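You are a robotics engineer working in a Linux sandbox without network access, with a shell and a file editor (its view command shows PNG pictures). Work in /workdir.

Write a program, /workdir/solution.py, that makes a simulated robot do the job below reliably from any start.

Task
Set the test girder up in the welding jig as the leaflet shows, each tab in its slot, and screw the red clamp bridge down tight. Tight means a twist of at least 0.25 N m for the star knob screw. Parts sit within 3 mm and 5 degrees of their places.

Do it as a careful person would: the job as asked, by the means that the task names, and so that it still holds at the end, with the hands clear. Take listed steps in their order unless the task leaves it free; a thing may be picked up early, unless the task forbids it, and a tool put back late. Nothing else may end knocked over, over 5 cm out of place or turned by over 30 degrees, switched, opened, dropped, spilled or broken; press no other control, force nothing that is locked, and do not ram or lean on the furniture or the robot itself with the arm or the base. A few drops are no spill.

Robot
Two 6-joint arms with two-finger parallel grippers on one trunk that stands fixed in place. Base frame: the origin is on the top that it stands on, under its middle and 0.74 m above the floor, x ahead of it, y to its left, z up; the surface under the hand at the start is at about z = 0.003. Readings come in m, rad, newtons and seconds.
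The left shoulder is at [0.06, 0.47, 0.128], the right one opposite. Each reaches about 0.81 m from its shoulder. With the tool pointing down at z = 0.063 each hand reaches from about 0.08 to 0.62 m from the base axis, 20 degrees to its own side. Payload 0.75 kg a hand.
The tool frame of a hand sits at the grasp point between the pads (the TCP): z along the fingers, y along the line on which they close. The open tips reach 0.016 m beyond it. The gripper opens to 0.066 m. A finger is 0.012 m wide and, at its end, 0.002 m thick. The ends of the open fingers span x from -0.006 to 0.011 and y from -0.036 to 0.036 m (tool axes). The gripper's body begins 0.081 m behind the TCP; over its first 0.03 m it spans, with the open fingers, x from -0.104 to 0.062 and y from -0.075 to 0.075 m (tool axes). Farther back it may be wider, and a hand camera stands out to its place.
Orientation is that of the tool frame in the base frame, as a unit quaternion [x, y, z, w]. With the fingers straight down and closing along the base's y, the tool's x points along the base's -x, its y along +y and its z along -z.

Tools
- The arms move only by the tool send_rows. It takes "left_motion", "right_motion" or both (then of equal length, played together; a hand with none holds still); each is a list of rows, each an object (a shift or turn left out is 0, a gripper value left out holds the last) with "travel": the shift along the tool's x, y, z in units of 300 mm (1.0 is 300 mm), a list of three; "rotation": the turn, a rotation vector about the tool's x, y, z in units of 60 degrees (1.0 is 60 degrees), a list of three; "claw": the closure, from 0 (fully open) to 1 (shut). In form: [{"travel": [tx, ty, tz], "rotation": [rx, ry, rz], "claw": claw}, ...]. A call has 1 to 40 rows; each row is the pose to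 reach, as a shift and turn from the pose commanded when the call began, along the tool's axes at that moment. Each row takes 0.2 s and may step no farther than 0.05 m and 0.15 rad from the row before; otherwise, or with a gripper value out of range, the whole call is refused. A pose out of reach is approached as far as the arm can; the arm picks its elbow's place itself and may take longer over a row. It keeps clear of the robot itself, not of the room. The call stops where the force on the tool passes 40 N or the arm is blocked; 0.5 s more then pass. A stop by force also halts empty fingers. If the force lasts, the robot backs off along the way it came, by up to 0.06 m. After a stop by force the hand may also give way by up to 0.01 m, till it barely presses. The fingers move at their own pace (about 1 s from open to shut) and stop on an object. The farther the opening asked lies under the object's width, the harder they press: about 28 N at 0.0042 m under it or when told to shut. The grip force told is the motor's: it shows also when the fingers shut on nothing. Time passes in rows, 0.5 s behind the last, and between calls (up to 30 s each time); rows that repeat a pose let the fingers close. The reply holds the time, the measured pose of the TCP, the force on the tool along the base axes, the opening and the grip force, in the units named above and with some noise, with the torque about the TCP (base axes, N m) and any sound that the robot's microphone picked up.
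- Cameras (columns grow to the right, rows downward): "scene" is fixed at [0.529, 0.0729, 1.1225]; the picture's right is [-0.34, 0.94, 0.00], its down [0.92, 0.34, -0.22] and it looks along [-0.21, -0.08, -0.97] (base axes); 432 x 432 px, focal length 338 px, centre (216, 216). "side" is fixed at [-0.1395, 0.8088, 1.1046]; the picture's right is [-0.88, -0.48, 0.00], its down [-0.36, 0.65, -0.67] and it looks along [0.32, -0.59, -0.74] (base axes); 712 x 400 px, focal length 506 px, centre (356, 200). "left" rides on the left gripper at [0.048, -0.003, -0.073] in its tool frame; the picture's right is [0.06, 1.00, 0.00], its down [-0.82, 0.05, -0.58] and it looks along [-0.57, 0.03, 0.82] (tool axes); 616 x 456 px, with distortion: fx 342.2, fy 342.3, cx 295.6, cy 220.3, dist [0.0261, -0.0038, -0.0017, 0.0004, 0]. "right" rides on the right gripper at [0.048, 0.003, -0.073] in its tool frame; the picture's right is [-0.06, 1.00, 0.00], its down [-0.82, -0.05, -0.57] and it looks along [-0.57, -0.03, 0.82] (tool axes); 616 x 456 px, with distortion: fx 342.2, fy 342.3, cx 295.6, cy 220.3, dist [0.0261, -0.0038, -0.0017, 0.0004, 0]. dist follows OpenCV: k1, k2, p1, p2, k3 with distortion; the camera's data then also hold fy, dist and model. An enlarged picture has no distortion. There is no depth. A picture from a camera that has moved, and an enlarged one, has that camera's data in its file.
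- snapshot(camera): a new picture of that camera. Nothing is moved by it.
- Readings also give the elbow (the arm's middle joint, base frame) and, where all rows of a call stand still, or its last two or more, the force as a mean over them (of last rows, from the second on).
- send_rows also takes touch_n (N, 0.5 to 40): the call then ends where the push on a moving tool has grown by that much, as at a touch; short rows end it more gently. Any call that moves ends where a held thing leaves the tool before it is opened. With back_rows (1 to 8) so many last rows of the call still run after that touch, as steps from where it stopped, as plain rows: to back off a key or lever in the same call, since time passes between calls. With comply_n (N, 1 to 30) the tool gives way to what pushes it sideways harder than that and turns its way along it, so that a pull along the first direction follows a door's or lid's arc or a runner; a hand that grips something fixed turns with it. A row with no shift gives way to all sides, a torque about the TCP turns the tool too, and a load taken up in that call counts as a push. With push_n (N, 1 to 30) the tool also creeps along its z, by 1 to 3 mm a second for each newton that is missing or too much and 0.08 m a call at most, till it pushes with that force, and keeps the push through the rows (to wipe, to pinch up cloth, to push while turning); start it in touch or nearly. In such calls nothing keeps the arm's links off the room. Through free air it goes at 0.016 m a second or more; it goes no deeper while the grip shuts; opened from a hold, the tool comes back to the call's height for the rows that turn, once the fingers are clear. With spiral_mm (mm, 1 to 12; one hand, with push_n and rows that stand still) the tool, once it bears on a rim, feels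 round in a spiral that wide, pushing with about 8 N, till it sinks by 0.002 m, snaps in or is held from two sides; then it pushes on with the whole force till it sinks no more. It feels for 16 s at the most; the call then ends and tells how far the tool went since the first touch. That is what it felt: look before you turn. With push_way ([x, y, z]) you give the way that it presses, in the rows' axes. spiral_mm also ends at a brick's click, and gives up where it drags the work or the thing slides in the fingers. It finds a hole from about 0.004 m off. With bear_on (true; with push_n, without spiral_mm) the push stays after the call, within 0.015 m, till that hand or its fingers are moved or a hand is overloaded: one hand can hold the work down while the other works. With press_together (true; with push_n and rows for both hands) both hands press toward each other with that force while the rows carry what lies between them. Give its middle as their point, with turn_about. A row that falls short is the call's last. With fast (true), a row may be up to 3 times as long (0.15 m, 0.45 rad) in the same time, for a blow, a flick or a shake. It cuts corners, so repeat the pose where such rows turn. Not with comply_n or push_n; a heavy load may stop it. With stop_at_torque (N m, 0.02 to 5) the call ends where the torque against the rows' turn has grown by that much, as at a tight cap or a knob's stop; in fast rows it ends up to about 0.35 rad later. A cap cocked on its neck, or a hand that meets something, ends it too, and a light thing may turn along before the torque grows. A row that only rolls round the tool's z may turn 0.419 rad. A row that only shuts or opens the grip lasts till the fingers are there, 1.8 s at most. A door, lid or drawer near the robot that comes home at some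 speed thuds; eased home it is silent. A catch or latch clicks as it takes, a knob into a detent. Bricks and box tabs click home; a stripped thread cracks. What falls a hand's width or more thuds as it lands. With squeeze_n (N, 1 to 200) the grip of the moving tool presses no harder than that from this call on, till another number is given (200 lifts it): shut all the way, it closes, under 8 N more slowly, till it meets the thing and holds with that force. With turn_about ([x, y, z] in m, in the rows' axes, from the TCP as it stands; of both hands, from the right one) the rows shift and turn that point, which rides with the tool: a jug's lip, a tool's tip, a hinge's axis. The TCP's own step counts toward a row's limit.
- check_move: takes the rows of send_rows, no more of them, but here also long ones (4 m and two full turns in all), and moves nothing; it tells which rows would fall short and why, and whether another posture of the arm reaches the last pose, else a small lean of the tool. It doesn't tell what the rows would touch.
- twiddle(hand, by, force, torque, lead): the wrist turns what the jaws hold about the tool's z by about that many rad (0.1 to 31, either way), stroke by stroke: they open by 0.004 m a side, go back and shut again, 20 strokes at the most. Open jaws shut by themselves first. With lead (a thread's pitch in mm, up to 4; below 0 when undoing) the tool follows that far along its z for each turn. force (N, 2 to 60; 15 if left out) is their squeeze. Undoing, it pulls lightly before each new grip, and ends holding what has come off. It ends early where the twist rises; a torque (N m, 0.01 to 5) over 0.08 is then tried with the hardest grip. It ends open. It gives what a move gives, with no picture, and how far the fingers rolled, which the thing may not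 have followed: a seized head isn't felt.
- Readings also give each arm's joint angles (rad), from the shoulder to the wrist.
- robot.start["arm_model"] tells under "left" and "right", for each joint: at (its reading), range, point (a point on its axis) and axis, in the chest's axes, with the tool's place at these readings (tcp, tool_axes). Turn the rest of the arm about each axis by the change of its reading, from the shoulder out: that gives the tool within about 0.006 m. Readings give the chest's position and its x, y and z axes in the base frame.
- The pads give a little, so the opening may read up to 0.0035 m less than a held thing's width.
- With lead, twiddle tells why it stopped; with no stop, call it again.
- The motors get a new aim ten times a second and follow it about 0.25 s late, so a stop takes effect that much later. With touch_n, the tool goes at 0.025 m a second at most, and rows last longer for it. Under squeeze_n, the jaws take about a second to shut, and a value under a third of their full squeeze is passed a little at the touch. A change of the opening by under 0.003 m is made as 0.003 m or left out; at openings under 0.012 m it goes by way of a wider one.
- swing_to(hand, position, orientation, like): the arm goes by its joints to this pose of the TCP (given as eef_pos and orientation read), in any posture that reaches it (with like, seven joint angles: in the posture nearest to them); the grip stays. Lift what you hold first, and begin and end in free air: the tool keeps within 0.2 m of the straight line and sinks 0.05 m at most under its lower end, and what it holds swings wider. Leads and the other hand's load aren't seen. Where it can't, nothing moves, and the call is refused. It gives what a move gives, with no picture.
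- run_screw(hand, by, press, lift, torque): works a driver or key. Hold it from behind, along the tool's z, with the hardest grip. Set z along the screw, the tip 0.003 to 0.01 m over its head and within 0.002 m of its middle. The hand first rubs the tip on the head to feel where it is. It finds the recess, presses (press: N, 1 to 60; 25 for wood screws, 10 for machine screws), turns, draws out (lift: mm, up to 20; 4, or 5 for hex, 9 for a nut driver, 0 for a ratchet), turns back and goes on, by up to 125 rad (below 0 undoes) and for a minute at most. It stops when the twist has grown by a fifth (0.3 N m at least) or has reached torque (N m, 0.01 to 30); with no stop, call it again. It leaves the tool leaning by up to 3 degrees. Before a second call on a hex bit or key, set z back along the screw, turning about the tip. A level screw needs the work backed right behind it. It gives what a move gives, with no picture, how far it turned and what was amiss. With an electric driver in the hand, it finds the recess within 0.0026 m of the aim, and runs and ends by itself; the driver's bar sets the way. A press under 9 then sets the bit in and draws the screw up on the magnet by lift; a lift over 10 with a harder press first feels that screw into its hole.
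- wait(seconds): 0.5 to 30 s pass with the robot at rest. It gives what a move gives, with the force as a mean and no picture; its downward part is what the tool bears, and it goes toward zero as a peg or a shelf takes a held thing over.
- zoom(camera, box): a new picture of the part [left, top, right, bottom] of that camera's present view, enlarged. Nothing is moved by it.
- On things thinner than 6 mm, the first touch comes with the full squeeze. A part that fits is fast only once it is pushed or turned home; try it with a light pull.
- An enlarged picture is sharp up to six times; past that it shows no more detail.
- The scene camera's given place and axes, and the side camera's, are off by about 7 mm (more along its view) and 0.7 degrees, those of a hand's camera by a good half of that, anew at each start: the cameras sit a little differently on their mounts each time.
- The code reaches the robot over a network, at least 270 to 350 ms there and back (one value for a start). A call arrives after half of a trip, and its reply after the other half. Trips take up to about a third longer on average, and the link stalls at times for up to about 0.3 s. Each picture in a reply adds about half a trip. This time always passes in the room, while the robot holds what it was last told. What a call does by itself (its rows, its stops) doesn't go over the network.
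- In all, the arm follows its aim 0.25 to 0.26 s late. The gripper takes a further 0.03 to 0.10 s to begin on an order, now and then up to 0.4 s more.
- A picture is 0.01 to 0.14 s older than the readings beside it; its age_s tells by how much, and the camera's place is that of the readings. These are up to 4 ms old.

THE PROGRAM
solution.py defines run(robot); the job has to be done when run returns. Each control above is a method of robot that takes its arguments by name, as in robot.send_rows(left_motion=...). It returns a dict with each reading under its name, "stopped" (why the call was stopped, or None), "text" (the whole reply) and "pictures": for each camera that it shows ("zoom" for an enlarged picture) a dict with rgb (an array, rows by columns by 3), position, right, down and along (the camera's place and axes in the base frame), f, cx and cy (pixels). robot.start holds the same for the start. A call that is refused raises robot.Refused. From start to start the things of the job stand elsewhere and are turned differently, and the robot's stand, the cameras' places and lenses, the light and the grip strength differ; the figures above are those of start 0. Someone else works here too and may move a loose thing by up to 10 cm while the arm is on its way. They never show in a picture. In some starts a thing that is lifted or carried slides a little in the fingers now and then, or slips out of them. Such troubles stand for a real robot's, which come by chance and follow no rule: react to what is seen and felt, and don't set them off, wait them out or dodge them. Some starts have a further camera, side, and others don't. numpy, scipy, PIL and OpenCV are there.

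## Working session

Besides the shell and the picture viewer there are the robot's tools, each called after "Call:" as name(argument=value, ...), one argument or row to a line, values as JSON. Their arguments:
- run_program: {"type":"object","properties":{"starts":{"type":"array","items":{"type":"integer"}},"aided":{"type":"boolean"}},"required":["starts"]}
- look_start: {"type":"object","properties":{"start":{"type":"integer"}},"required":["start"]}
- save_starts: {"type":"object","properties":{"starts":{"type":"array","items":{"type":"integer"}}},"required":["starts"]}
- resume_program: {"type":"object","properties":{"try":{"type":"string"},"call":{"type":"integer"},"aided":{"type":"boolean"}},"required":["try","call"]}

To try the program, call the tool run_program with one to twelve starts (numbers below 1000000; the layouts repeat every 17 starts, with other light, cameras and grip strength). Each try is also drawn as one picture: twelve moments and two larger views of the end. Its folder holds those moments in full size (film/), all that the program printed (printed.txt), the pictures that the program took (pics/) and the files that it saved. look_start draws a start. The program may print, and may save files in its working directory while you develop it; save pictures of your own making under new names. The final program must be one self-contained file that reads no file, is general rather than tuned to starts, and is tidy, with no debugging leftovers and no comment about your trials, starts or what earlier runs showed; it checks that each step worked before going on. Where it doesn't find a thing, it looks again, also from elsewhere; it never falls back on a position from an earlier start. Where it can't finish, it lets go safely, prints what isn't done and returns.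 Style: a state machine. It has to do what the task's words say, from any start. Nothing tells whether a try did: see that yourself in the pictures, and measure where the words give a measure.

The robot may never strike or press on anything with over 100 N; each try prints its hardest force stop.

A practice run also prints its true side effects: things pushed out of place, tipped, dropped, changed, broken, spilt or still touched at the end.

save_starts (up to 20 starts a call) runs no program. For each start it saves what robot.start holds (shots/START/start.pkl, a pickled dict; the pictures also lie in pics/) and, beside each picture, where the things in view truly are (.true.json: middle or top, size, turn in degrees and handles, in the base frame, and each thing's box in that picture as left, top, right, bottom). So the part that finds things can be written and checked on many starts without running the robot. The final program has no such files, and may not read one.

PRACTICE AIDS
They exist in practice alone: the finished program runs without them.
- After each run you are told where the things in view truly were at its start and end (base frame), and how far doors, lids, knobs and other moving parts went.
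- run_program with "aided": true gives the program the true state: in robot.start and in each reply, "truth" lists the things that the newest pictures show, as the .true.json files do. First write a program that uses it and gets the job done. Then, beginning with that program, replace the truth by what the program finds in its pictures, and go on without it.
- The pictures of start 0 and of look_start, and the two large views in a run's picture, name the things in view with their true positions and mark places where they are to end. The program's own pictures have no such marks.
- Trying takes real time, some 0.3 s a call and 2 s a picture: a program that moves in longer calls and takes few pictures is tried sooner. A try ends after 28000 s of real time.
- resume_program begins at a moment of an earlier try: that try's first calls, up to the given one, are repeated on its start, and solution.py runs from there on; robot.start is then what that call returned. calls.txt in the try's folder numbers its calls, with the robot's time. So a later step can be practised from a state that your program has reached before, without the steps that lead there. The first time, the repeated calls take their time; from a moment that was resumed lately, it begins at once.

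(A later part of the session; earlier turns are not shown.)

```bash
cd /workdir; cat src/h_crew.py
```

```text
from g_plan import *  # dev

# ---------------------------------------------------------------- both arms in the room

CEILING = Body(boxes(((-300, 900), (-900, 900), (0, 130)), grain=400), np.eye(4))


class Crew:
    """Gets the arms about and looks at things."""

    def __init__(self, robot):
        self.robot = robot
        self.arms = [Arm(robot, hand) for hand in HANDS]
        self.world = World([arm.foot for arm in self.arms])
        self.scene = None

    def other(self, arm):
        return self.arms[arm is self.arms[0]]

    def obstacles(self, arm):
        return self.world.bodies(arm.load) + self.other(arm).bodies()

    def travel(self, arm, q):
        """Bring an arm to joint readings; the other one goes to rest if it is in the way."""
        if np.abs(arm.q - q).max() < 0.02:
            return
        other = self.other(arm)
        keep = (25 if min(len(a.sightings) for a in self.arms) > 3 else 55) * MM
        path = route(arm, q, self.obstacles(arm), keep)
        if not path and not other.load and q is not arm.rest:
            self.travel(other, other.rest)
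        path = path or route(arm, q, self.obstacles(arm), keep) or route(arm, q, self.obstacles(arm), keep / 2)
        if not path:
            raise Trouble(f"there is no free way for the {arm.hand} arm")
        arm.untrim()
        arm.follow(path, 0.03 if arm.load else 0.04)

    def make_way(self, arm, joints):
        """Send the other arm to rest if it is near any of these postures."""
        other = self.other(arm)
        if clearance(other, other.q, [body for q in joints for body in arm.bodies(q)], 45 * MM) < 45 * MM:
            self.travel(other, other.rest)

    def scene_view(self):
        """A sharp view of the whole table from the fixed camera, with the arms out of the way."""
        for arm in self.arms:
            self.travel(arm, arm.rest)
        whole = self.robot.snapshot(camera="scene")["pictures"]["scene"]
        view, tiles = View(whole), []
        half = min(view.width, view.height) // 6
        for x, y in itertools.product((0.1, 0.45), (-0.55, -0.2, 0.15, 0.5)):
            centre = np.clip(view.project(np.array([x, y, 0.0])), half, (view.width - half, view.height - half))
            box = [int(v) for v in np.r_[centre - half, centre + half]]
            tiles.append(self.robot.zoom(camera="scene", box=box)["pictures"]["zoom"])
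        self.scene = self.from_afar(mosaic(whole, tiles, 3))
        return self.scene

    def from_afar(self, view):
        view.cov = spread((7, 7, 12), 0.7, view.pose[:3, :3])
        view.blind = [body for arm in self.arms for body in arm.bodies()]
        return view

    def overviews(self):
        """Views of the whole table, from one camera after another."""
        yield self.scene_view()
        yield self.scene_view()
        if "side" in self.robot.start["pictures"]:
            yield self.from_afar(View(self.robot.snapshot(camera="side")["pictures"]["side"]))
        for arm in self.arms:
            q = arm.solve(pose((0.3, arm.side * 0.2, 0.38), rot(Y * 150 * DEG)))
            if q is not None:
                self.travel(arm, q)
                yield arm.look()

    def sight(self, arm, target, size=None):
        """A hand's view, with its pose and the arm's model corrected by the fixture nearest to the target."""
        view = arm.look(target if size else None, size)
        view.blind += self.other(arm).bodies()
        world, below = self.world, [np.r_[target[:2], 5 * MM]]
        fixtures = sorted(world.fixtures, key=lambda body: body.shape.distance(apply(inv(body.pose), below), 1))
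        if np.trace(view.cov[:3, :3]) > (8 * MM) ** 2:
            fixtures = fixtures[:1]
            self.place_by_rings(view)
        for fixture in fixtures:
            if world.anchor(view, fixture):
                if not arm.load:
                    arm.learn(view, view.cov + spread(0.8, 0.2) * (fixture is not world.jig))
                arm.trim(view)
                break
        if arm.load:
            arm.load.pose = view.pose @ inv(arm.eye) @ arm.hold
        return view

    def place_by_rings(self, view):
        jig = self.world.jig
        pairs = ring_pairs(view, jig.pose)
        if pairs:
            fit = fit_points(view, apply(jig.pose, pairs[0]), pairs[1], view.eye, view.cov)
            view.pose, view.cov = fit.unmoved(view.pose), 4 * fit.cov + spread(1, 0.3)

    def look_at(self, arm, subject, merit, distances, elevations, obstacles=(), stay=True):
        """Bring a hand's camera to the best place from which it sees the subject; returns whether there is one."""
        options = outlooks(arm, subject.middle, distances, elevations) + [arm.q] * stay
        q = vantage(arm, options, merit, subject, self.obstacles(arm) + list(obstacles), 35 * MM)
        if q is not None:
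            self.travel(arm, q)
            if arm.width < OPEN - 4 * MM:
                arm.spread_fingers(OPEN)
        return q is not None

    def nearest_arms(self, point):
        return sorted(self.arms, key=lambda arm: norm(point - arm.chain.shoulder))

    def examine(self, part, pick=None):
        """Find a part again from near by, if possible near the stance that picks it; returns whether it is there."""
        arms = [pick.arm, self.other(pick.arm)] if pick else self.nearest_arms(part.spot)
        faces, eyes = unit(1 / part.shape.half), []

        def merit(q):
            eye = arm.camera(q)[:3, 3]
            broadside = min(1.0, np.abs(unit(eye - part.spot) @ part.pose[:3, :3]) @ faces / 0.5)
            effort = 0.7 * norm((q - near) * LEVERS) + 0.3 * abs(q[5] - near[5]) + 0.5 * abs(q[3])
            return broadside ** 2 * math.exp(-effort) * all(norm(eye - other) > 0.12 for other in eyes)

        for arm in np.repeat(arms, 2):
            near = pick.q if pick and arm is pick.arm else arm.q
            if len(eyes) < 2 and self.look_at(arm, part, merit, (0.24, 0.3), (40, 55, 70)):
                view = self.sight(arm, part.spot)
                if self.world.review(view, part):
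                    part.doubtful = False
                    return True
                eyes.append(view.eye)
        self.world.parts.remove(part)
        return False

    def settle_doubts(self):
        """Examine the doubtful parts; returns whether all of them were there."""
        return all([self.examine(part) for part in self.world.parts[:] if part.doubtful])

    def watch(self, arm, subject, postures):
        """Bring the other hand's camera to where it sees the subject from the side on which the fingers close."""
        observer, closing = self.other(arm), arm.tool(postures[0])[:3, 1]
        own = unit(subject.middle - arm.camera(postures[0])[:3, 3])

        def merit(q):
            ray = subject.middle - observer.camera(q)[:3, 3]
            aspect = 0.3 * norm(np.cross(own, unit(ray))) ** 2 + (closing @ unit(ray)) ** 2
            effort = 0.25 * norm((q - observer.q) * LEVERS) + 0.1 * abs(q[3]) + 0.15 * (q is not observer.q)
            return aspect / max(norm(ray), 0.26) * math.exp(-effort)

        self.look_at(observer, subject, merit, (0.26, 0.33, 0.42), (25, 38, 52),
                     [body for q in postures for body in arm.bodies(q)])

    def sweep(self, kinds, hint):
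        """Search the table with the hands' cameras until no part of these kinds is missing, the likely places first."""
        world = self.world
        across = world.jig.place[1] + np.arange(-0.55, 0.56, 0.05)
        cells = np.array(list(itertools.product(np.arange(0, 0.71, 0.05), across, [35 * MM])))
        weight = 1.0 + 4 * ~self.scene.sees(cells, world.bodies())
        for fixture in world.fixtures:
            weight += 3 * fixture.hides(self.scene.eye, cells * (1, 1, 0))
        for body in world.stand + [world.leaflet] * bool(world.leaflet):
            weight *= ~body.hides(body.middle + Z, cells * (1, 1, 0.3))
        if world.block:
            weight *= 1 + 4 * (np.linalg.norm(cells - world.block.middle, axis=1) < 0.4)
        if hint is not None:
            weight *= 1 + 50 * np.exp(-np.linalg.norm((cells - hint)[:, :2], axis=1) / 0.08)
        apart = np.linalg.norm(cells[:, None] - cells, axis=2)
        while weight.any() and any(map(world.missing, kinds)):
            cell = (np.exp(-(apart / 0.09) ** 2) @ weight * (weight > 0)).argmax()
            for arm in self.nearest_arms(cells[cell]):
                if self.look_at(arm, Body(DISC.shape, pose(cells[cell])),
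                                lambda q: math.exp(-0.5 * norm((q - arm.q) * LEVERS) - 0.5 * abs(q[3])),
                                (0.3, 0.36), (50, 70), stay=False):
                    view = self.sight(arm, cells[cell])
                    world.find_missing(view, cells[cell], 0.22)
                    weight[view.sees(cells, world.bodies()) & (apart[cell] < 0.17)] = 0
                    break
            weight[apart[cell] < 0.06] = 0

    def calibrate(self, arm):
        """Learn an arm's faults from views of the jig, each taken where its camera's pose is least known."""
        for width in (12 * MM, 36 * MM, OPEN):
            arm.spread_fingers(width)
            arm.learn_fingers(arm.look())
        jig, views = self.world.jig, []
        options = outlooks(arm, jig.place, (0.27, 0.36), (45, 65, 85), (0, 60, 120, 180, 240, 300))
        options = [q for q in options if room(arm.bodies(q)[:3], [CEILING], 30 * MM) >= 30 * MM]
        noise = np.linalg.inv(spread(1, 0.3))

        def merit(q):
            if not arm.sightings:
                return math.exp(-abs(q[3]) - 0.2 * abs(q[5])) * arm.camera(q)[2, 3]
            return np.linalg.slogdet(np.eye(6) + arm.doubt(q) @ noise)[1] * math.exp(-0.1 * norm((q - arm.q) * LEVERS))

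        for _ in range(12):
            q = vantage(arm, options, merit, jig, self.obstacles(arm), 60 * MM)
            if q is None or len(arm.sightings) >= 6:
                break
            options = [option for option in options if np.abs(option - q).max() > 0.25]
            self.travel(arm, q)
            known = len(arm.sightings)
            view = self.sight(arm, jig.place)
            views += [view] * (len(arm.sightings) > known)
        if len(views) < 4:
            raise Trouble(f"the {arm.hand} camera does not make out the jig")
        return views
```

```bash
cd /workdir; cat src/i_job.py
```

```text
from h_crew import *  # dev

# ---------------------------------------------------------------- the job

PATIENCE = 24
STROKE = 6 * 2 * math.pi / 7
# The wrist's own friction counts in its reading, so both lie above the 0.25 N m that the screws need.
TWIST_NEEDED, TWIST_AIMED = 0.42, 0.58


class Job(Crew):
    """The state machine: each state is a method that returns the next one."""

    def __init__(self, robot):
        super().__init__(robot)
        self.planner = Planner(self.world, self.arms)
        self.move = self.lost_at = None
        self.gates, self.tight = [], []
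        self.tries = self.progress = self.setbacks = 0
        self.ready = False

    def run(self, state):
        while state:
            try:
                state = state()
            except (Trouble, self.robot.Refused) as trouble:
                print(f"Trouble: {trouble}")
                state = self.recover if self.patient() else self.give_up

    def patient(self):
        """Count one more attempt; returns whether the job has moved on lately."""
        done = sum(bool(part.seat) for part in self.world.parts) + len(self.tight)
        self.setbacks = 0 if done > self.progress else self.setbacks + 1
        self.progress = max(self.progress, done)
        return self.setbacks < PATIENCE

    # -- getting to know the place

    def wake(self):
        for arm in self.arms:
            arm.sync()
        return self.survey

    def survey(self):
        world = self.world
        for view in self.overviews():
            if not world.jig:
                world.find_jig(view)
            if world.jig and world.anchor(view, world.jig):
                world.find_fixtures(view)
                world.find_missing(view)
                if world.rack and world.block and world.leaflet:
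                    break
        if not world.jig or not world.rack:
            raise Trouble("the jig or the rack is not to be seen")
        return self.learn_arms

    def learn_arms(self):
        world, views = self.world, []
        for arm in self.arms:
            views += self.calibrate(arm)
            self.travel(arm, arm.rest)
        world.pole.pose = pose(np.mean([arm.foot.place - arm.footing for arm in self.arms], axis=0))
        for fixture in world.fixtures[1:]:
            fit = align(views, [fixture], world.bodies(fixture), fixture.middle, spread((2, 2, 0.05), (0, 0, 0.5)))
            if fit.support > 0.2:
                for body in [fixture] + [p for p in world.parts if p.distance(fixture, 3 * MM) < 3 * MM]:
                    body.pose = fit.moved(body.pose)
        self.ready = True
        return self.take_stock(views)

    def take_stock(self, views):
        """Make sure of every part, so that none stands unseen in the arms' way."""
        world = self.world
        self.settle_doubts()
        for view in views:
            world.find_missing(view, world.jig.place, 0.3)
        for _ in range(2):
            self.sweep(NEEDED, None)
            if self.settle_doubts():
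                break
        return self.choose

    def search(self):
        """Look again for the parts that the next step needs, and at what seems to be in their way."""
        world, seats = self.world, self.world.open_seats()
        kind, loose = seats[0].kind, [part for part in world.parts if not part.seat]
        wanted = [part for part in loose if part.kind is kind] + [Body(kind.shape, seat.pose) for seat in seats]
        for part in loose if self.lost_at is None else ():
            if part in wanted or (part.shape.paint != PLAIN and min(part.distance(b, 0.03) for b in wanted) < 0.03):
                self.examine(part)
        if world.missing(kind) and self.lost_at is None:
            view = self.scene_view()
            world.anchor(view, world.jig)
            world.find_missing(view)
        self.sweep([kind], self.lost_at)
        self.lost_at = None
        return self.choose

    # -- one part

    def choose(self):
        seats = self.world.open_seats()
        if not self.patient():
            return self.give_up
        for part in self.world.parts:
            self.move = part.leans and self.planner.again(part, part.seat)
            if self.move:
                return self.grasp
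        if not seats:
            return self.tighten
        known = any(part.kind is seats[0].kind and not part.seat for part in self.world.parts)
        self.move = self.planner.next_move(seats) if known and self.lost_at is None else None
        return self.inspect if self.move else self.search

    def inspect(self):
        """Look at the part and its neighbours from near by, and plan the move again."""
        part, seat = self.move.part, self.move.seat
        self.make_way(self.move.pick.arm, [self.move.pick.q])
        was_seated, part.seat = part.seat, None
        if not self.examine(part, self.move.pick) or (not was_seated and self.world.claim(part)):
            return self.choose
        self.move = self.planner.again(part, seat)
        return self.grasp if self.move else self.choose

    def hover(self):
        """Bring the open hand before the part, and look at it from there."""
        part, pick = self.move.part, self.move.pick
        arm = pick.arm
        self.make_way(arm, [pick.q])
        self.travel(arm, arm.joints_for(pick.tool @ pose(-Z * pick.back)))
        arm.spread_fingers(pick.opening)
        return self.sight(arm, part.spot)

    def straddle(self):
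        """Bring the open fingers to both sides of the part; returns the tool's pose that was aimed at."""
        part, pick = self.move.part, self.move.pick
        arm, tool = pick.arm, part.twin_near(pick.at) @ pick.local
        way, play = tool[:3, 2], (pick.opening - pick.grip.width) / 2
        arm.poise(shifted(tool, -way * 20 * MM), way, [PINCH], play / 4)
        short = arm.advance(tool, way, 0)
        if short > 1.5 * MM and arm.advance(tool, way, min(short, 5 * MM), 1.5) > 4 * MM:
            raise Trouble(f"the fingers do not get down to the {part.name}")
        return tool

    def grasp(self):
        part, pick = self.move.part, self.move.pick
        arm, view = pick.arm, self.hover()
        if part.seat:
            self.world.check_seated([view], part.kind)
            if not part.leans:
                return self.choose
        elif self.world.follow(view, part, part.near(part.cov + part.loose(1.2, 1.5)), part.near(part.loose(5, 6), 5)) is False:
            raise Trouble(f"the {part.name} is no longer where it was")
        tool = self.straddle()
        arm.spread_fingers(0)
        if not self.holds(arm):
            raise Trouble(f"the fingers did not close on the {part.name}")
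        off = apply(inv(arm.tool()), apply(tool, PINCH)) - PINCH
        if part.seat:
            arm.take(part, inv(arm.tool()) @ part.pose)
            return self.straighten
        arm.take(part, part.kind.twin_near(pose(off * (1, 0, 1)) @ inv(pick.grip.tool), inv(tool) @ part.pose))
        arm.reach(shifted(arm.tool(), Z * pick.rise), 5 * MM)
        return self.carry

    def straighten(self):
        """Stand a plate up that has tipped in its slot."""
        part, arm = self.move.part, self.move.pick.arm
        arm.reach(slid_to(part.seat.pose, part.pose) @ inv(arm.hold), 1.2 * MM, 2 * MM)
        part.seat = None
        return self.release

    def holds(self, arm):
        width = self.move.pick.grip.width
        return 0.7 * width - 1.5 * MM < arm.width < width + 6 * MM

    def gauge(self, arm, gate=None):
        """Measure how a part lies in the fingers, and its guide in the jig; at a gate the other hand looks too."""
        part, world = arm.load, self.world
        if not self.holds(arm):
            raise Trouble(f"the {part.name} has left the fingers")
        views = self.views(arm, bool(gate))
        adrift = views[0].doubt_at(part.spot)
        if gate and np.trace(adrift[:3, :3]) > (1.2 * MM) ** 2:
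            # The hand's own camera has no fixture in sight: it tells the hold, and the other one where the hand is.
            world.check_seated(views[1:], gate.guide)
            world.track(views[:1], part, *arm.slides())
            held = part.pose
            seen = world.track(views[1:], part, part.near(part.cov + adrift), part.near(4 * (part.cov + adrift), 5))
            arm.base = part.pose @ inv(held) @ arm.base
        else:
            world.check_seated(views, gate and gate.guide)
            seen = world.track(views, part, *arm.slides())
        if gate and seen is False:
            raise Trouble(f"the {part.name} is not where it should be in the fingers")
        arm.hold = inv(arm.tool()) @ part.pose

    def views(self, arm, watched):
        """The hand's own view of the moving part and, if it is watched, the other's view of it and of its seat."""
        part = self.move.part
        views = [self.sight(arm, part.spot)]
        if watched:
            corners = np.vstack([apply(at, part.shape.hull) for at in (part.pose, self.move.seat.pose)])
            size = max(0.17, 0.04 + norm(np.ptp(corners, axis=0)))
            views.append(self.sight(self.other(arm), (corners.min(0) + corners.max(0)) / 2, size))
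        return views

    def goal(self, gate=None, height=None):
        """The pose of the moving part in its seat, or at a gate, or at a height in line with a gate."""
        seat, place = self.move.seat, self.move.place
        at = seat.kind.twin_near(self.world.guided(seat, gate and gate.guide), place.tool @ place.arm.hold)
        if gate:
            at = shifted(at, seat.pose[:3, :3] @ np.r_[gate.shift[:2], gate.shift[2] if height is None else height])
        return at

    def carry(self):
        """See how the part lies in the fingers, and bring it over its seat with the other hand looking on."""
        move = self.move
        arm = move.pick.arm
        self.gauge(arm)
        found = self.planner.held(arm, move.pick.grip, [move.seat])
        if not found:
            raise Trouble(f"the {move.part.name} can't be set as it is held")
        return self.bring(*found)

    def bring(self, place, seat):
        move, arm = self.move, place.arm
        move.place, move.seat = place, seat
        self.gates, self.tries = list(seat.gates), 0
        aside = seat.pose[:3, :3] @ (seat.gates[0].shift * (1, 1, 0)) if seat.gates else np.zeros(3)
        postures = [place.q, arm.joints_for(place.tool @ pose(-Z * place.back)),
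                    arm.joints_for(shifted(place.tool, aside + Z * (place.rise + 5 * MM)))]
        self.make_way(arm, postures)
        self.travel(arm, postures[-1])
        if not seat.gates:
            return self.set_down
        self.watch(arm, Body(arm.load.shape, self.goal(seat.gates[-1])), postures)
        self.gauge(arm, seat.gates[0])
        return self.line_up

    def line_up(self):
        """Bring the part to its next gate, as the cameras measure it."""
        arm, gate = self.move.pick.arm, self.gates[0]
        toes = Body(arm.load.shape, self.goal(gate)).toes
        for _ in range(3):
            arm.poise(self.goal(gate) @ inv(arm.hold), -Z, apply(arm.hold, toes), gate.play)
            self.gauge(arm, gate)
            across, along = arm.miss(self.goal(gate) @ inv(arm.hold), -Z, apply(arm.hold, toes))
            if across < 1.4 * gate.play and abs(along) < 3.5 * MM:
                break
        if norm(gate.shift[:2]) > 2 * MM:
            self.gates.pop(0)
            return self.line_up
        return self.insert

    def insert(self):
        """Lower the part from its gate to the next one or into its seat, and feel for the way in if it stays up."""
        part, arm, gate = self.move.part, self.move.pick.arm, self.gates[0]
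        last = len(self.gates) == 1
        goal = self.goal(gate, 0 if last else self.gates[1].shift[2] + 12 * MM)
        if arm.advance(goal @ inv(arm.hold), -Z, 3 * MM) > 2.5 * MM and self.tries:
            arm.press(7, spiral_mm=2.5)
        self.gauge(arm, gate)
        toes = Body(part.shape, goal).toes
        heights = (apply(part.pose, toes) - apply(goal, toes))[:, 2]
        # Fingertips that reach past the part's underside touch down first; it then falls that little way.
        fall = min(4 * MM, -room(arm.fingers(goal @ inv(arm.hold), arm.width), self.world.fixtures, 0))
        if max(heights.mean(), heights.max() - 2.2 * MM) < 2.3 * MM + fall or (not last and heights.max() < 50 * MM):
            self.gates.pop(0)
            return self.release if last else self.line_up
        self.tries += 1
        arm.reach(shifted(arm.tool(), Z * max(gate.shift[2] - heights.min(), 4 * MM)), 4 * MM, 0.004)
        self.gauge(arm, gate)
        if self.tries == 4 or not self.planner.held(arm, self.move.pick.grip, [self.move.seat]):
            raise Trouble(f"the {part.name} does not go into its seat")
        return self.line_up

    def set_down(self):
        """Stand the part on a level top."""
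        arm = self.move.pick.arm
        arm.poise(shifted(self.goal(), Z * 12 * MM) @ inv(arm.hold), -Z, [PINCH], 4 * MM)
        arm.advance(self.goal() @ inv(arm.hold), -Z, 5 * MM)
        return self.release

    def release(self):
        place = self.move.place
        arm = place.arm
        arm.relax()
        arm.take(None, None)
        arm.spread_fingers(max(place.opening, 14 * MM))
        arm.reach(arm.tool() @ pose(-Z * place.back), 10 * MM)
        return self.verify

    def verify(self):
        """See whether the part has stayed where it was put."""
        move, world = self.move, self.world
        part, arm = move.part, move.pick.arm
        views = self.views(arm, bool(move.seat.gates))
        world.check_seated(views, *UPRIGHT_PLATES * (part.kind in UPRIGHT_PLATES))
        guesses = [part.near(part.loose(2, 3), 3)]
        if move.seat in world.open_seats():
            guesses += part.stands(slid_to(move.seat.pose, part.twin_near(move.seat.pose)))
        seen = world.track(views, part, *guesses)
        if not seen and not self.examine(part):
            self.lost_at = part.spot
        elif move.seat in world.open_seats() and not world.claim(part):
            part.failures.append((arm, move.pick.grip))
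        self.move = None
        return self.choose

    # -- the screws

    def tighten(self):
        """Bring a hand straight over a screw that is not tight yet."""
        slack = [part for part in self.world.seated(SCREW) if part not in self.tight]
        if not slack:
            return self.finish
        part = slack[0]
        site = self.planner.site(part, holds=[(arm, KNOB) for arm in self.arms])
        self.move, self.tries = cheapest_move(part, site, site), 0
        if not self.move:
            raise Trouble(f"no hand gets over the {part.name}")
        other = self.other(self.move.pick.arm)
        self.travel(other, other.rest)
        self.hover()
        self.thread_left()
        self.straddle()
        return self.turn

    def thread_left(self):
        """Measure how far the screw under the hand still has to go down."""
        part, arm = self.move.part, self.move.pick.arm
        guesses = [part.near(part.loose((0.4, 0.4, 2), 0.4)), part.near(part.loose((1, 1, 6), 1.5), 5)]
        if not self.world.track([self.sight(arm, part.spot)], part, *guesses):
            part.seat = None
            raise Trouble(f"the {part.name} is not in its hole")
        return part.place[2] - JIG_TOP - BRIDGE_TOP

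    def turn(self):
        """One stroke of the wrist: back with the fingers open, and on with the knob between them."""
        part, arm = self.move.part, self.move.pick.arm
        arm.spread_fingers(58 * MM)
        arm.roll(-STROKE / 2)
        before, left = part.place[2], self.thread_left()
        self.tries = 0 if part.place[2] < before - 0.6 * MM else self.tries + 1
        if self.tries > 4:
            part.seat = None if left > 7 * MM else part.seat
            raise Trouble(f"the {part.name} does not go down")
        arm.reach(part.twin_near(arm.tool() @ inv(KNOB.tool)) @ KNOB.tool, 2.5 * MM)
        arm.spread_fingers(0)
        if not self.holds(arm):
            raise Trouble(f"the fingers did not close on the {part.name}")
        resisted = arm.roll(STROKE / 2, 0.4 if left > 2.5 * MM else 0.12, stop_at_torque=0.15)
        return self.pull_tight if resisted or arm.twist > 0.2 else self.turn

    def pull_tight(self):
        """Turn on by small steps until the twist is well past what is asked, or the fingers slip."""
        part, pick = self.move.part, self.move.pick
        arm, most = pick.arm, 0.0
        for _ in range(20):
            if most > TWIST_AIMED or arm.twist < most - 0.15 or arm.command[5] > arm.limits[5, 1] - 0.1:
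                break
            arm.roll(arm.command[5] + 0.04)
            most = max(most, arm.twist)
        arm.relax()
        arm.spread_fingers(58 * MM)
        if most < TWIST_NEEDED:
            return self.turn
        if self.thread_left() > 1.5 * MM:
            raise Trouble(f"the {part.name} jams above the bridge")
        self.tight.append(part)
        arm.reach(arm.tool() @ pose(-Z * pick.back), 10 * MM)
        self.move = None
        return self.choose

    # -- endings and mishaps

    def recover(self):
        """Get the hand clear after a trouble, and set down what it still holds."""
        if not self.ready:
            return self.survey
        if not self.move:
            return self.choose
        part, pick = self.move.part, self.move.pick
        arm = pick.arm
        part.failures.append((arm, pick.grip))
        arm.read(self.robot.wait(seconds=1))
        if arm.load and self.holds(arm):
            return self.put_back
        if arm.load:
            self.world.parts.remove(part)
            self.lost_at = part.spot
            arm.take(None, None)
        self.move = None
        if clearance(arm, arm.q, self.obstacles(arm), 15 * MM) < 15 * MM:
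            arm.spread_fingers(max(arm.width, pick.opening))
            arm.reach(arm.tool() @ pose(-Z * pick.back), 10 * MM)
        return self.choose

    def put_back(self):
        """Lift the held part clear and take it to a berth, from where it can be picked up anew."""
        part, pick = self.move.part, self.move.pick
        arm = pick.arm
        for _ in range(6):
            if clearance(arm, arm.q, self.obstacles(arm), 10 * MM) < 10 * MM:
                arm.reach(shifted(arm.tool(), Z * 20 * MM), 8 * MM)
        berths = [berth for berth in self.world.berths(part, part.place, 0) if berth.on is not self.world.jig]
        found = self.planner.held(arm, pick.grip, berths)
        if found:
            return self.bring(*found)
        self.let_go(arm)
        return self.recover

    def let_go(self, arm):
        """Lower what an arm holds until it touches, and open the fingers."""
        arm.press(3)
        arm.spread_fingers(arm.width + 12 * MM)
        arm.reach(arm.tool() @ pose(-Z * 50 * MM), 10 * MM)

    def give_up(self):
        for arm in self.arms:
            with contextlib.suppress(Trouble, self.robot.Refused):
                if arm.load:
                    self.let_go(arm)
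            arm.take(None, None)
        return self.finish

    def finish(self):
        for arm in self.arms:
            with contextlib.suppress(Trouble, self.robot.Refused):
                self.travel(arm, arm.rest)
        undone = [f"{count - len(self.world.seated(kind))} x {kind.name} not set" for kind, count in NEEDED.items()
                  if len(self.world.seated(kind)) < count]
        undone += [f"{2 - len(self.tight)} x {SCREW.name} not tight"] * (len(self.tight) < 2)
        print("Not done: " + "; ".join(undone) if undone else "The girder is set up and clamped.")


def run(robot):
    job = Job(robot)
    job.run(job.wake)
```

```bash
cd /workdir; cat dev/tracer.py; tail -5 runs/022_start70/log.txt; tail -3 runs/022_start70/calls.txt; cat dev/drop_test.py; cat dev/plan_test.py
```

```text
"""Logging and checkpoints for practice runs."""
import sys,os,pickle,time,traceback,io
os.environ['OMP_NUM_THREADS']=os.environ['OPENBLAS_NUM_THREADS']='1'
sys.path[:0]=['/workdir/src','/workdir/dev']
import numpy as np, cv2
cv2.setNumThreads(1)
import a_geom,b_shape,c_models,d_vision,e_arm,f_world,g_plan,h_crew,i_job
from i_job import *
MODS=[a_geom,b_shape,c_models,d_vision,e_arm,f_world,g_plan,h_crew,i_job]
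np.set_printoptions(precision=2,suppress=True,linewidth=200)
LOG=None; T0=time.time(); JOB=None; BOT=None
def log(*a):
    if LOG: print('%4d %5.0f'%(BOT.n,time.time()-T0),*a,file=LOG,flush=True)
class Bot:
    def __init__(s,r,n=0): s.r=r; s.n=n; s.start=r.start; s.Refused=r.Refused; s.last=None; s.t=0
    def __getattr__(s,name):
        f=getattr(s.r,name)
        def call(**kw):
            r=f(**kw); s.n+=1
            if 'time' in r: s.last=r
            note_truth(r)
            odd={k:v for k,v in kw.items() if not k.endswith('motion') and k not in('camera','box')}
            txt=[l for l in r['text'].split('\n') if l and not any(l.startswith(p) for p in('time','left_','right_','chest','picture','Picture','left joints allow','right joints allow')) and 'joints allow' not in l]
            odd.pop('stop_at_torque',0)
            if name not in('snapshot','zoom','swing_to') and (odd or r.get('stopped') or txt): log('   call',name,{k:np.round(v,2).tolist() if not isinstance(v,str) else v for k,v in odd.items()},r.get('stopped'),' | '.join(txt)[:700])
            return r
        return call
def registry():
    reg={}
    for k,v in vars(i_job).items():
        if isinstance(v,Shape): reg[k]=v
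        if isinstance(v,Kind):
            reg[k]=v; reg[k+'.shape']=v.shape
            for i,g in enumerate(v.grips): reg['%s.%d'%(k,i)]=g
    for k,v in FINGERS.items(): reg['finger%d'%k]=v
    return reg
REG=registry(); IDS={id(v):k for k,v in REG.items()}
class Pk(pickle.Pickler):
    def persistent_id(s,o):
        if isinstance(o,Bot): return 'bot'
        if isinstance(o,np.ndarray) and o.ndim==3 and o.size>1e5: return 'img'
        return IDS.get(id(o))
class Un(pickle.Unpickler):
    def persistent_load(s,k): return BOT if k=='bot' else None if k=='img' else REG.get(k)
def load(f): return Un(open(f,'rb')).load()
def mm(v): return np.round(np.asarray(v)*1000,1)
def step(g): return '%s %s°'%(mm(g[:3]),np.round(np.degrees(g[3:]),1))
def patch(cls,name):
    def deco(f):
        old=getattr(cls,name); setattr(cls,name,lambda s,*a,**k:f(old,s,*a,**k))
    return deco
FITS=[]
_align=d_vision.align
def align2(*a):
    f=_align(*a); FITS.append(f); del FITS[:-30]; return f
for m in MODS[3:]: m.align=align2
def keep(tag,view,bodies,others,extra=None):
    if os.path.isdir('fit'):
        Pk(open('fit/%04d_%s.pkl'%(getattr(view,'n',BOT.n),tag),'wb')).dump(dict(view=view,bodies=bodies,others=others,extra=extra))
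@patch(Arm,'look')
def _(old,s,*a,**k):
    v=old(s,*a,**k); v.n=BOT.n; v.hand=s.hand; return v
@patch(World,'anchor')
def _(old,s,view,fixture):
    p,cov=view.pose,view.cov; r=old(s,view,fixture); f=FITS[-1]
    if r or f.extent: log('   anchor',getattr(view,'hand','scene'),fixture.name,'OK' if r else 'FAIL','s%.2f a%d st%.1f'%(f.support,f.amount,f.strain),step(gap(p,view.pose)))
    B=[fixture]+[p for p in s.parts if p.seat and p.kind is not SCREW and fixture is s.jig]
    if r or f.extent: keep('anchor',view,B,s.bodies(*B),(p,cov))
    return r
@patch(World,'track')
def _(old,s,views,part,*guesses):
    p=part.pose; del FITS[:]; r=old(s,views,part,*guesses); ns=len(part.kind.spins); F=FITS[-len(guesses)*ns:]
    F=[max(F[i*ns:i*ns+ns],key=lambda f:f.merit) for i in range(len(guesses))]
    k=int(np.argmax([f.merit-g[2] for f,g in zip(F,guesses)])); f=F[k]
    log('   track','+'.join(getattr(v,'hand','scene')[0] for v in views),part.name,r,'g%d'%k,'m'+'/'.join('%.0f'%f.merit for f in F),'s%.2f a%d st%.1f'%(f.support,f.amount,f.strain),step(gap(p,part.pose)) if r else '','at',mm(part.spot),true_error(s,part))
    for v in views: keep('track_'+part.name.split()[-1]+('_seated' if part.seat else ''),v,[part],s.bodies(part),(p,guesses))
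    return r
TRUTH={}
WORDS={'stop disc':'disc','brass stud':'stud','web':'web plate'}
def true_error(w,part):
    if not TRUTH or not w.jig: return ''
    def centre(p):
        return p.middle
    pairs=[]
    for p in w.parts:
        if p.seat and p.kind is DISC:
            c=[np.array(t['centre']) for t in TRUTH.get('discs',[])]
            if c:
                t=min(c,key=lambda t:norm(t-p.middle))
                if norm(t-p.middle)<0.02: pairs.append((apply(p.seat.pose,p.shape.middle),t))
    if len(pairs)<3: return ''
    a,b=np.array(pairs).transpose(1,0,2); za,zb=(a-a.mean(0))[:,:2]@(1,1j),(b-b.mean(0))[:,:2]@(1,1j)
    R=rot(Z*np.angle(np.vdot(za,zb))); est=R@(part.middle-a.mean(0))+b.mean(0)
    c=[t for t in TRUTH.get('now',[]) if WORDS.get(part.name,part.name) in t['name']]
    if not c: return ''
    t=min(c,key=lambda t:norm(np.array(t['centre'])-est))
    return 'ERR %s tilt %s/%.0f'%(mm((est-t['centre'])@w.jig.pose[:3,:3]),t['tilt'],np.degrees(min(angle(part.pose[:3,2],Z),angle(part.pose[:3,2],-Z))))
def note_truth(r):
    T=r.get('truth')
    if not T or not r.get('pictures'): return
    T=T if isinstance(T,list) else T.get('things',[])
    now={(t['name'],tuple(np.round(t['centre'],2))):t for t in T}
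    TRUTH['now']=list(T)+[t for t in TRUTH.get('prev',[]) if not any(u['name']==t['name'] and norm(np.array(u['centre'])-t['centre'])<0.015 for u in T)]
    TRUTH['prev']=list(T)
    D=[t for t in T if 'disc' in t['name']]
    TRUTH['discs']=D+[t for t in TRUTH.get('discs',[]) if not any(norm(np.array(u['centre'])-t['centre'])<0.02 for u in D)]
@patch(World,'find')
def _(old,s,view,kind,*a,**k):
    keep('find_'+kind.name.split()[-1],view,[],s.bodies(),(kind,a,k,s)); t=time.process_time(); r=old(s,view,kind,*a,**k)
    log('   find',kind.name,'%.1fs'%(time.process_time()-t),*['%.2f%s t%d'%(p.merit,mm(p.spot).round(),np.degrees(angle(p.pose[:3,2],Z))) for p in r]); return r
@patch(Arm,'learn_fingers')
def _(old,s,view):
    e=s.eye; r=old(s,view); f=FITS[-1]; log('   fingers',s.hand,r,'s%.2f a%d'%(f.support,f.amount),step(gap(s.mount,s.eye))); return r
@patch(Arm,'follow')
def _(old,s,way,*a,**k):
    old(s,way,*a,**k); log('   follow',s.hand,len(way),'miss',step(gap(s.tool(way[-1]),s.tool())),'at',mm(s.tool()[:3,3]).round(),'w%.1f'%(s.width*1000),'F',np.round(BOT.last[s.hand+'_ft_force']))
@patch(Arm,'spread_fingers')
def _(old,s,w,*a,**k):
    t=s.tool(); old(s,w,*a,**k); log('   claw',s.hand,'%.1f -> %.1f'%(w*1000,s.width*1000),'moved',step(gap(t,s.tool())))
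@patch(Job,'gauge')
def _(old,s,arm,gate=None):
    h=arm.hold; r=old(s,arm,gate); p=arm.load
    if gate is not None:
        G=s.goal(gate,0); toes=Body(p.shape,G).toes; d=(apply(p.pose,toes)-apply(G,toes))@s.world.jig.pose[:3,:3]
        log('  GAUGE toes',mm(d.mean(0)),'turn',np.round(np.degrees(gap(G,p.pose)[3:])@s.world.jig.pose[:3,:3],1),'hold',step(gap(h,arm.hold)))
    else: log('  HOLD',step(gap(h,arm.hold)))
    return r
@patch(Arm,'advance')
def _(old,s,tool,way,*a):
    n=BOT.n; r=old(s,tool,way,*a); log('   advance',s.hand,BOT.n-n,'short %.1f'%(r*1000),'miss',step(gap(tool,s.tool())),'w%.1f'%(s.width*1000),'F',np.round(BOT.last[s.hand+'_ft_force'])); return r
@patch(Arm,'roll')
def _(old,s,to,*a,**k):
    t=s.tool(); r=old(s,to,*a,**k); log('   roll',s.hand,'to %.2f q %.3f twist %.2f'%(to,s.q[5],s.twist),mm(gap(t,s.tool())[:3]),'w%.1f'%(s.width*1000),'CUT' if r else ''); return r
@patch(Arm,'sync')
def _(old,s):
    t=s.tool(); n=BOT.n; old(s); log('   sync',s.hand,'OK' if BOT.n>n else 'REFUSED',step(gap(t,s.tool())))
@patch(Arm,'learn_friction')
def _(old,s,before,moved):
    print(s.hand,s.load.name.replace(' ','_') if s.load else '-',*np.round(np.r_[s.q,s.command-s.q,s.heading,moved],4),file=open('lead.txt','a')); old(s,before,moved)
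def describe(job):
    m=job.move
    if not m: return ''
    lean=lambda s:np.degrees(angle(s.tool[:3,2],-Z))
    return '%s %s %s -> %s %s lean %d/%d cost %.1f'%(m.pick.arm.hand,m.part.name,mm(m.part.spot).round(),m.seat.on.name if m.seat.on else 'table',mm(m.seat.local[:3,3]).round(),lean(m.pick),lean(m.place),m.cost)
STATES=[n for n in('survey learn_arms choose search inspect grasp straighten carry line_up insert set_down release verify tighten turn pull_tight recover put_back review_all finish give_up').split() if hasattr(Job,n)]
STOP=[None]
def hook(name):
    @patch(Job,name)
    def _(old,s):
        Pk(open('ck/%04d_%s.pkl'%(BOT.n,name),'wb')).dump((s,name,BOT.n))
        log('==',name,describe(s) if name in('inspect','grasp') else '')
        if STOP[0] and STOP[0](s,name): log('STOP'); return None
        t=time.process_time(); m=s.move
        try: r=old(s)
        except Trouble as e: log('!! TROUBLE',e); raise
        if name=='verify' and m: log('  VERIFY',m.part.name,'LEANS' if m.part.leans else 'seated' if m.part.seat else 'not seated',step(gap(m.seat.pose,m.part.twin_near(m.seat.pose))))
        if time.process_time()-t>8: log('   cpu %.0f s'%(time.process_time()-t))
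        return r
for n in STATES: hook(n)
RESTEP=True
def restep(job):
    new=leaflet_steps(job.world.jig) if job.world.jig else []
    for a,b in zip(sum(job.world.steps,[]),sum(new,[])): a.gates,a.local=b.gates,b.local
def begin(robot,ck=None):
    global LOG,BOT,T0
    T0=time.time(); LOG=open('log.txt','w'); BOT=Bot(robot)
    for d in('ck','fit'): os.makedirs(d,exist_ok=True)
    if ck is None: job=Job(BOT); return job,job.wake
    job,name,BOT.n=load(ck); job.planner.__class__=Planner
    for p in job.world.parts: p.shape=p.kind.shape
    if RESTEP: restep(job)
    for a in job.arms: a.read(robot.start) if 'time' in robot.start else None
    for a in job.arms:
        if not hasattr(a,'friction'): a.friction=FRICTION.copy(); a.sync()
    for b,sh in((job.world.rack,RACK),(job.world.block,BLOCK)):
        if b: b.shape=sh
    return job,getattr(job,name)
def go(robot,ck=None,stop=None,state=None):
    job,first=begin(robot,ck); STOP[0]=stop
    try: job.run(getattr(job,state) if state else first)
    except Exception: log(traceback.format_exc()); print(traceback.format_exc()[-400:])
    print('calls',BOT.n,'real %d s cpu %d s'%(time.time()-T0,time.process_time()),'seated',sum(bool(p.seat) for p in job.world.parts))
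    return job
1036  3986    follow left 2 miss [-0.4  0.5  1.2] [-0.4  0.  -0.1]° at [230.  59. 190.] w58.5 F [-1.  0. -7.]
1036  3986 == choose 
1036  3986 == tighten 
1036  3986 == finish 
1037  3993    follow left 1 miss [ 0.2 -0.4  1.5] [-0.1  0.2 -0.2]° at [204. 744. 252.] w58.5 F [6. 8. 4.]
1035 2246.2 s snapshot
1036 2249.2 s send_rows
1037 2255.5 s send_rows
"""drop_test.py N kindname count: plans for parts dropped at random places"""
from plan_test import *
n=int(sys.argv[1]); kind=KINDS[sys.argv[2]]; rng=np.random.default_rng(1)
for ri,(rest,_) in enumerate(kind.rests):
  if abs(rest[2,2]-1)<1e-3 and kind.shape.paint==PLAIN and 'flange' not in kind.name: continue
  res=[]
  for it in range(int(sys.argv[3])):
    arms,w=setup(n); P=Planner(w,arms)
    while True:
        seats=w.open_seats(); ps=[p for p in w.parts if p.kind is seats[0].kind and not p.seat]
        if seats[0].kind is kind and len(seats)==1: break
        if not ps: ps=[Part(seats[0].kind,seats[0].pose,None)]; w.parts+=ps
        ps[0].pose=seats[0].pose; ps[0].seat=seats[0]
    p=ps[0]
    while True:
        p.pose=yawed((rng.uniform(.1,.48),w.jig.place[1]+rng.uniform(-.35,.35),0),rng.uniform(0,7))@rest
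        p.pose=shifted(p.pose,Z*.001)
        if min(p.distance(b,.01) for b in w.bodies(p))>.003: break
    g=min(p.distance(b,.099) for b in w.bodies(p)); s='(%d,%d g%d)'%(*(p.spot[:2]*1000),g*1000); t=time.time()
    for k in range(5):
        m=P.next_move(seats)
        if not m: s+='NO'; break
        s+=m.pick.arm.hand[0].upper()+'%.0f'%m.cost; m.part.pose=m.seat.pose
        if m.seat in seats: break
        m.part.seat=None
    res.append(s+'/%ds'%(time.time()-t))
  print(kind.name,'tilt',round(np.degrees(angle(rest[:3,2],Z))),*res,flush=True)
import sys,pickle,time; sys.path[:0]=['/workdir/src','/workdir/dev']
from g_plan import *
np.set_printoptions(precision=2,suppress=True,linewidth=170)
class R: start=pickle.load(open('/workdir/shots/3/start.pkl','rb'))
KINDS={k.name:k for k in NEEDED}
def setup(n):
    arms=[Arm(R,h) for h in HANDS]; w=World([a.foot for a in arms])
    _,F=pickle.load(open(f'/workdir/dev/fx{n}.pkl','rb'))
    w.jig,w.block,w.rack,w.leaflet=[Body(s,f,nm) for s,f,nm in zip((JIG,BLOCK,RACK,LEAFLET),F,('jig','block','rack','leaflet'))]
    w.parts=[Part(KINDS[k],T,None) for k,T in pickle.load(open(f'/workdir/dev/pt{n}.pkl','rb'))]
    w.steps=leaflet_steps(w.jig)
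    return arms,w
def lean(s): return np.degrees(angle(s.tool[:3,2],-Z))
if __name__=='__main__':
  for n in map(int,sys.argv[1:]):
    arms,w=setup(n); P=Planner(w,arms); out=[]; T0=time.time()
    for it in range(40):
        seats=w.open_seats()
        if not seats: break
        if not [p for p in w.parts if p.kind is seats[0].kind and not p.seat]:
            p=Part(seats[0].kind,seats[0].pose,None); p.seat=seats[0]; w.parts.append(p); continue
        t=time.time(); m=P.next_move(seats)
        if not m:
            p=[p for p in w.parts if p.kind is seats[0].kind and not p.seat][0]
            out.append('NOPLAN:%s@%s(%ds)'%(p.name[:6],(p.spot*1000).round(),time.time()-t)); p.pose=seats[0].pose; p.seat=seats[0]; continue
        final=m.seat in seats
        out.append('%s%s:%s%.1f[%d,%d|%d,%d]%s'%(m.part.name.split()[-1][:4],'' if final else '>'+(m.seat.on.name if m.seat.on else 'table'),m.pick.arm.hand[0].upper(),m.cost,lean(m.pick),lean(m.place),(m.pick.opening-m.pick.grip.width)*500,(m.place.opening-m.pick.grip.width)*500,'(%ds)'%(time.time()-t) if time.time()-t>4 else ''))
        m.part.pose=m.seat.pose; m.part.seat=m.seat if final else None
    print(n,'L%d'%(n%17),round(time.time()-T0),' '.join(out),flush=True)
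```

```bash
cd /workdir; grep -h "^calls" runs/02[23]*/printed.txt; grep -l "" runs/*/log.txt | while read f; do grep -H -i -E "TROUBLE.*(left the fingers|arm stopped)" $f | sed 's/runs\///; s/\/log.txt//' | cut -c1-200; done | head -40
```

```text
calls 266 real 1278 s cpu 133 s seated 5
calls 351 real 1988 s cpu 192 s seated 1
calls 1037 real 3992 s cpu 243 s seated 19
calls 1067 real 3895 s cpu 180 s seated 19
calls 282 real 823 s cpu 71 s seated 5
calls 438 real 1237 s cpu 111 s seated 7
calls 586 real 1555 s cpu 126 s seated 7
calls 364 real 913 s cpu 65 s seated 7
015_start39:  99   260 !! TROUBLE the left arm stopped: stopped in row 8 (left hand): the held thing left the tool; the commanded pose is now the measured one
015_start41: 294   685 !! TROUBLE the left arm stopped: stopped in row 7 (left hand): the held thing left the tool; the commanded pose is now the measured one
017_start56: 266   771 !! TROUBLE the right arm stopped: stopped in row 4 (right hand): the force on the tool passed its limit at 40 N (the readings are from after the stop); the commanded pose is now
017_start64: 139   395 !! TROUBLE the right arm stopped: stopped in row 5 (right hand): the held thing left the tool; the commanded pose is now the measured one
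017_start64: 231   612 !! TROUBLE the right arm stopped: stopped in row 5 (right hand): the held thing left the tool; the commanded pose is now the measured one
017_start64: 441  1126 !! TROUBLE the left arm stopped: stopped in row 15 (left hand): the held thing left the tool; the commanded pose is now the measured one
022_start69: 311  1846 !! TROUBLE the right arm stopped: stopped in row 16 (right hand): the force on the tool passed its limit at 40 N (the readings are from after the stop); the commanded pose is no
022_start69: 314  1854 !! TROUBLE the right arm stopped: stopped in row 3 (right hand): the force on the tool passed its limit at 43 N (the readings are from after the stop); the commanded pose is now
022_start69: 317  1863 !! TROUBLE the right arm stopped: stopped in row 3 (right hand): the force on the tool passed its limit at 46 N (the readings are from after the stop); the commanded pose is now
022_start69: 320  1873 !! TROUBLE the right arm stopped: stopped in row 3 (right hand): the force on the tool passed its limit at 46 N (the readings are from after the stop); the commanded pose is now
022_start69: 323  1883 !! TROUBLE the right arm stopped: stopped in row 3 (right hand): the force on the tool passed its limit at 46 N (the readings are from after the stop); the commanded pose is now
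022_start69: 326  1891 !! TROUBLE the right arm stopped: stopped in row 3 (right hand): the force on the tool passed its limit at 44 N (the readings are from after the stop); the commanded pose is now
022_start71:  96   477 !! TROUBLE the right arm stopped: stopped in row 5 (right hand): the held thing left the tool; the commanded pose is now the measured one
023_start85: 247   734 !! TROUBLE the right arm stopped: stopped in row 5 (right hand): the held thing left the tool; the commanded pose is now the measured one
023_start85: 277   804 !! TROUBLE the left arm stopped: stopped in row 4 (left hand): the held thing left the tool; the commanded pose is now the measured one
023_start86: 393  1166 !! TROUBLE the left arm stopped: out of reach
023_start86: 402  1181 !! TROUBLE the left arm stopped: out of reach
023_start86: 413  1197 !! TROUBLE the left arm stopped: out of reach
023_start86: 426  1219 !! TROUBLE the left arm stopped: out of reach
023_start86: 438  1238 !! TROUBLE the left arm stopped: out of reach
023_start89: 509  1364 !! TROUBLE the left arm stopped: stopped in row 3 (left hand): the force on the tool passed its limit at 40 N (the readings are from after the stop); the commanded pose is now t
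023_start89: 586  1555 !! TROUBLE the left arm stopped: stopped in row 3 (left hand): the force on the tool passed its limit at 40 N (the readings are from after the stop); the commanded pose is now t
023_start93: 321   850 !! TROUBLE the left arm stopped: out of reach
023_start93: 332   865 !! TROUBLE the left arm stopped: out of reach
023_start93: 343   883 !! TROUBLE the left arm stopped: out of reach
023_start93: 354   899 !! TROUBLE the left arm stopped: out of reach
023_start93: 364   913 !! TROUBLE the left arm stopped: out of reach
```

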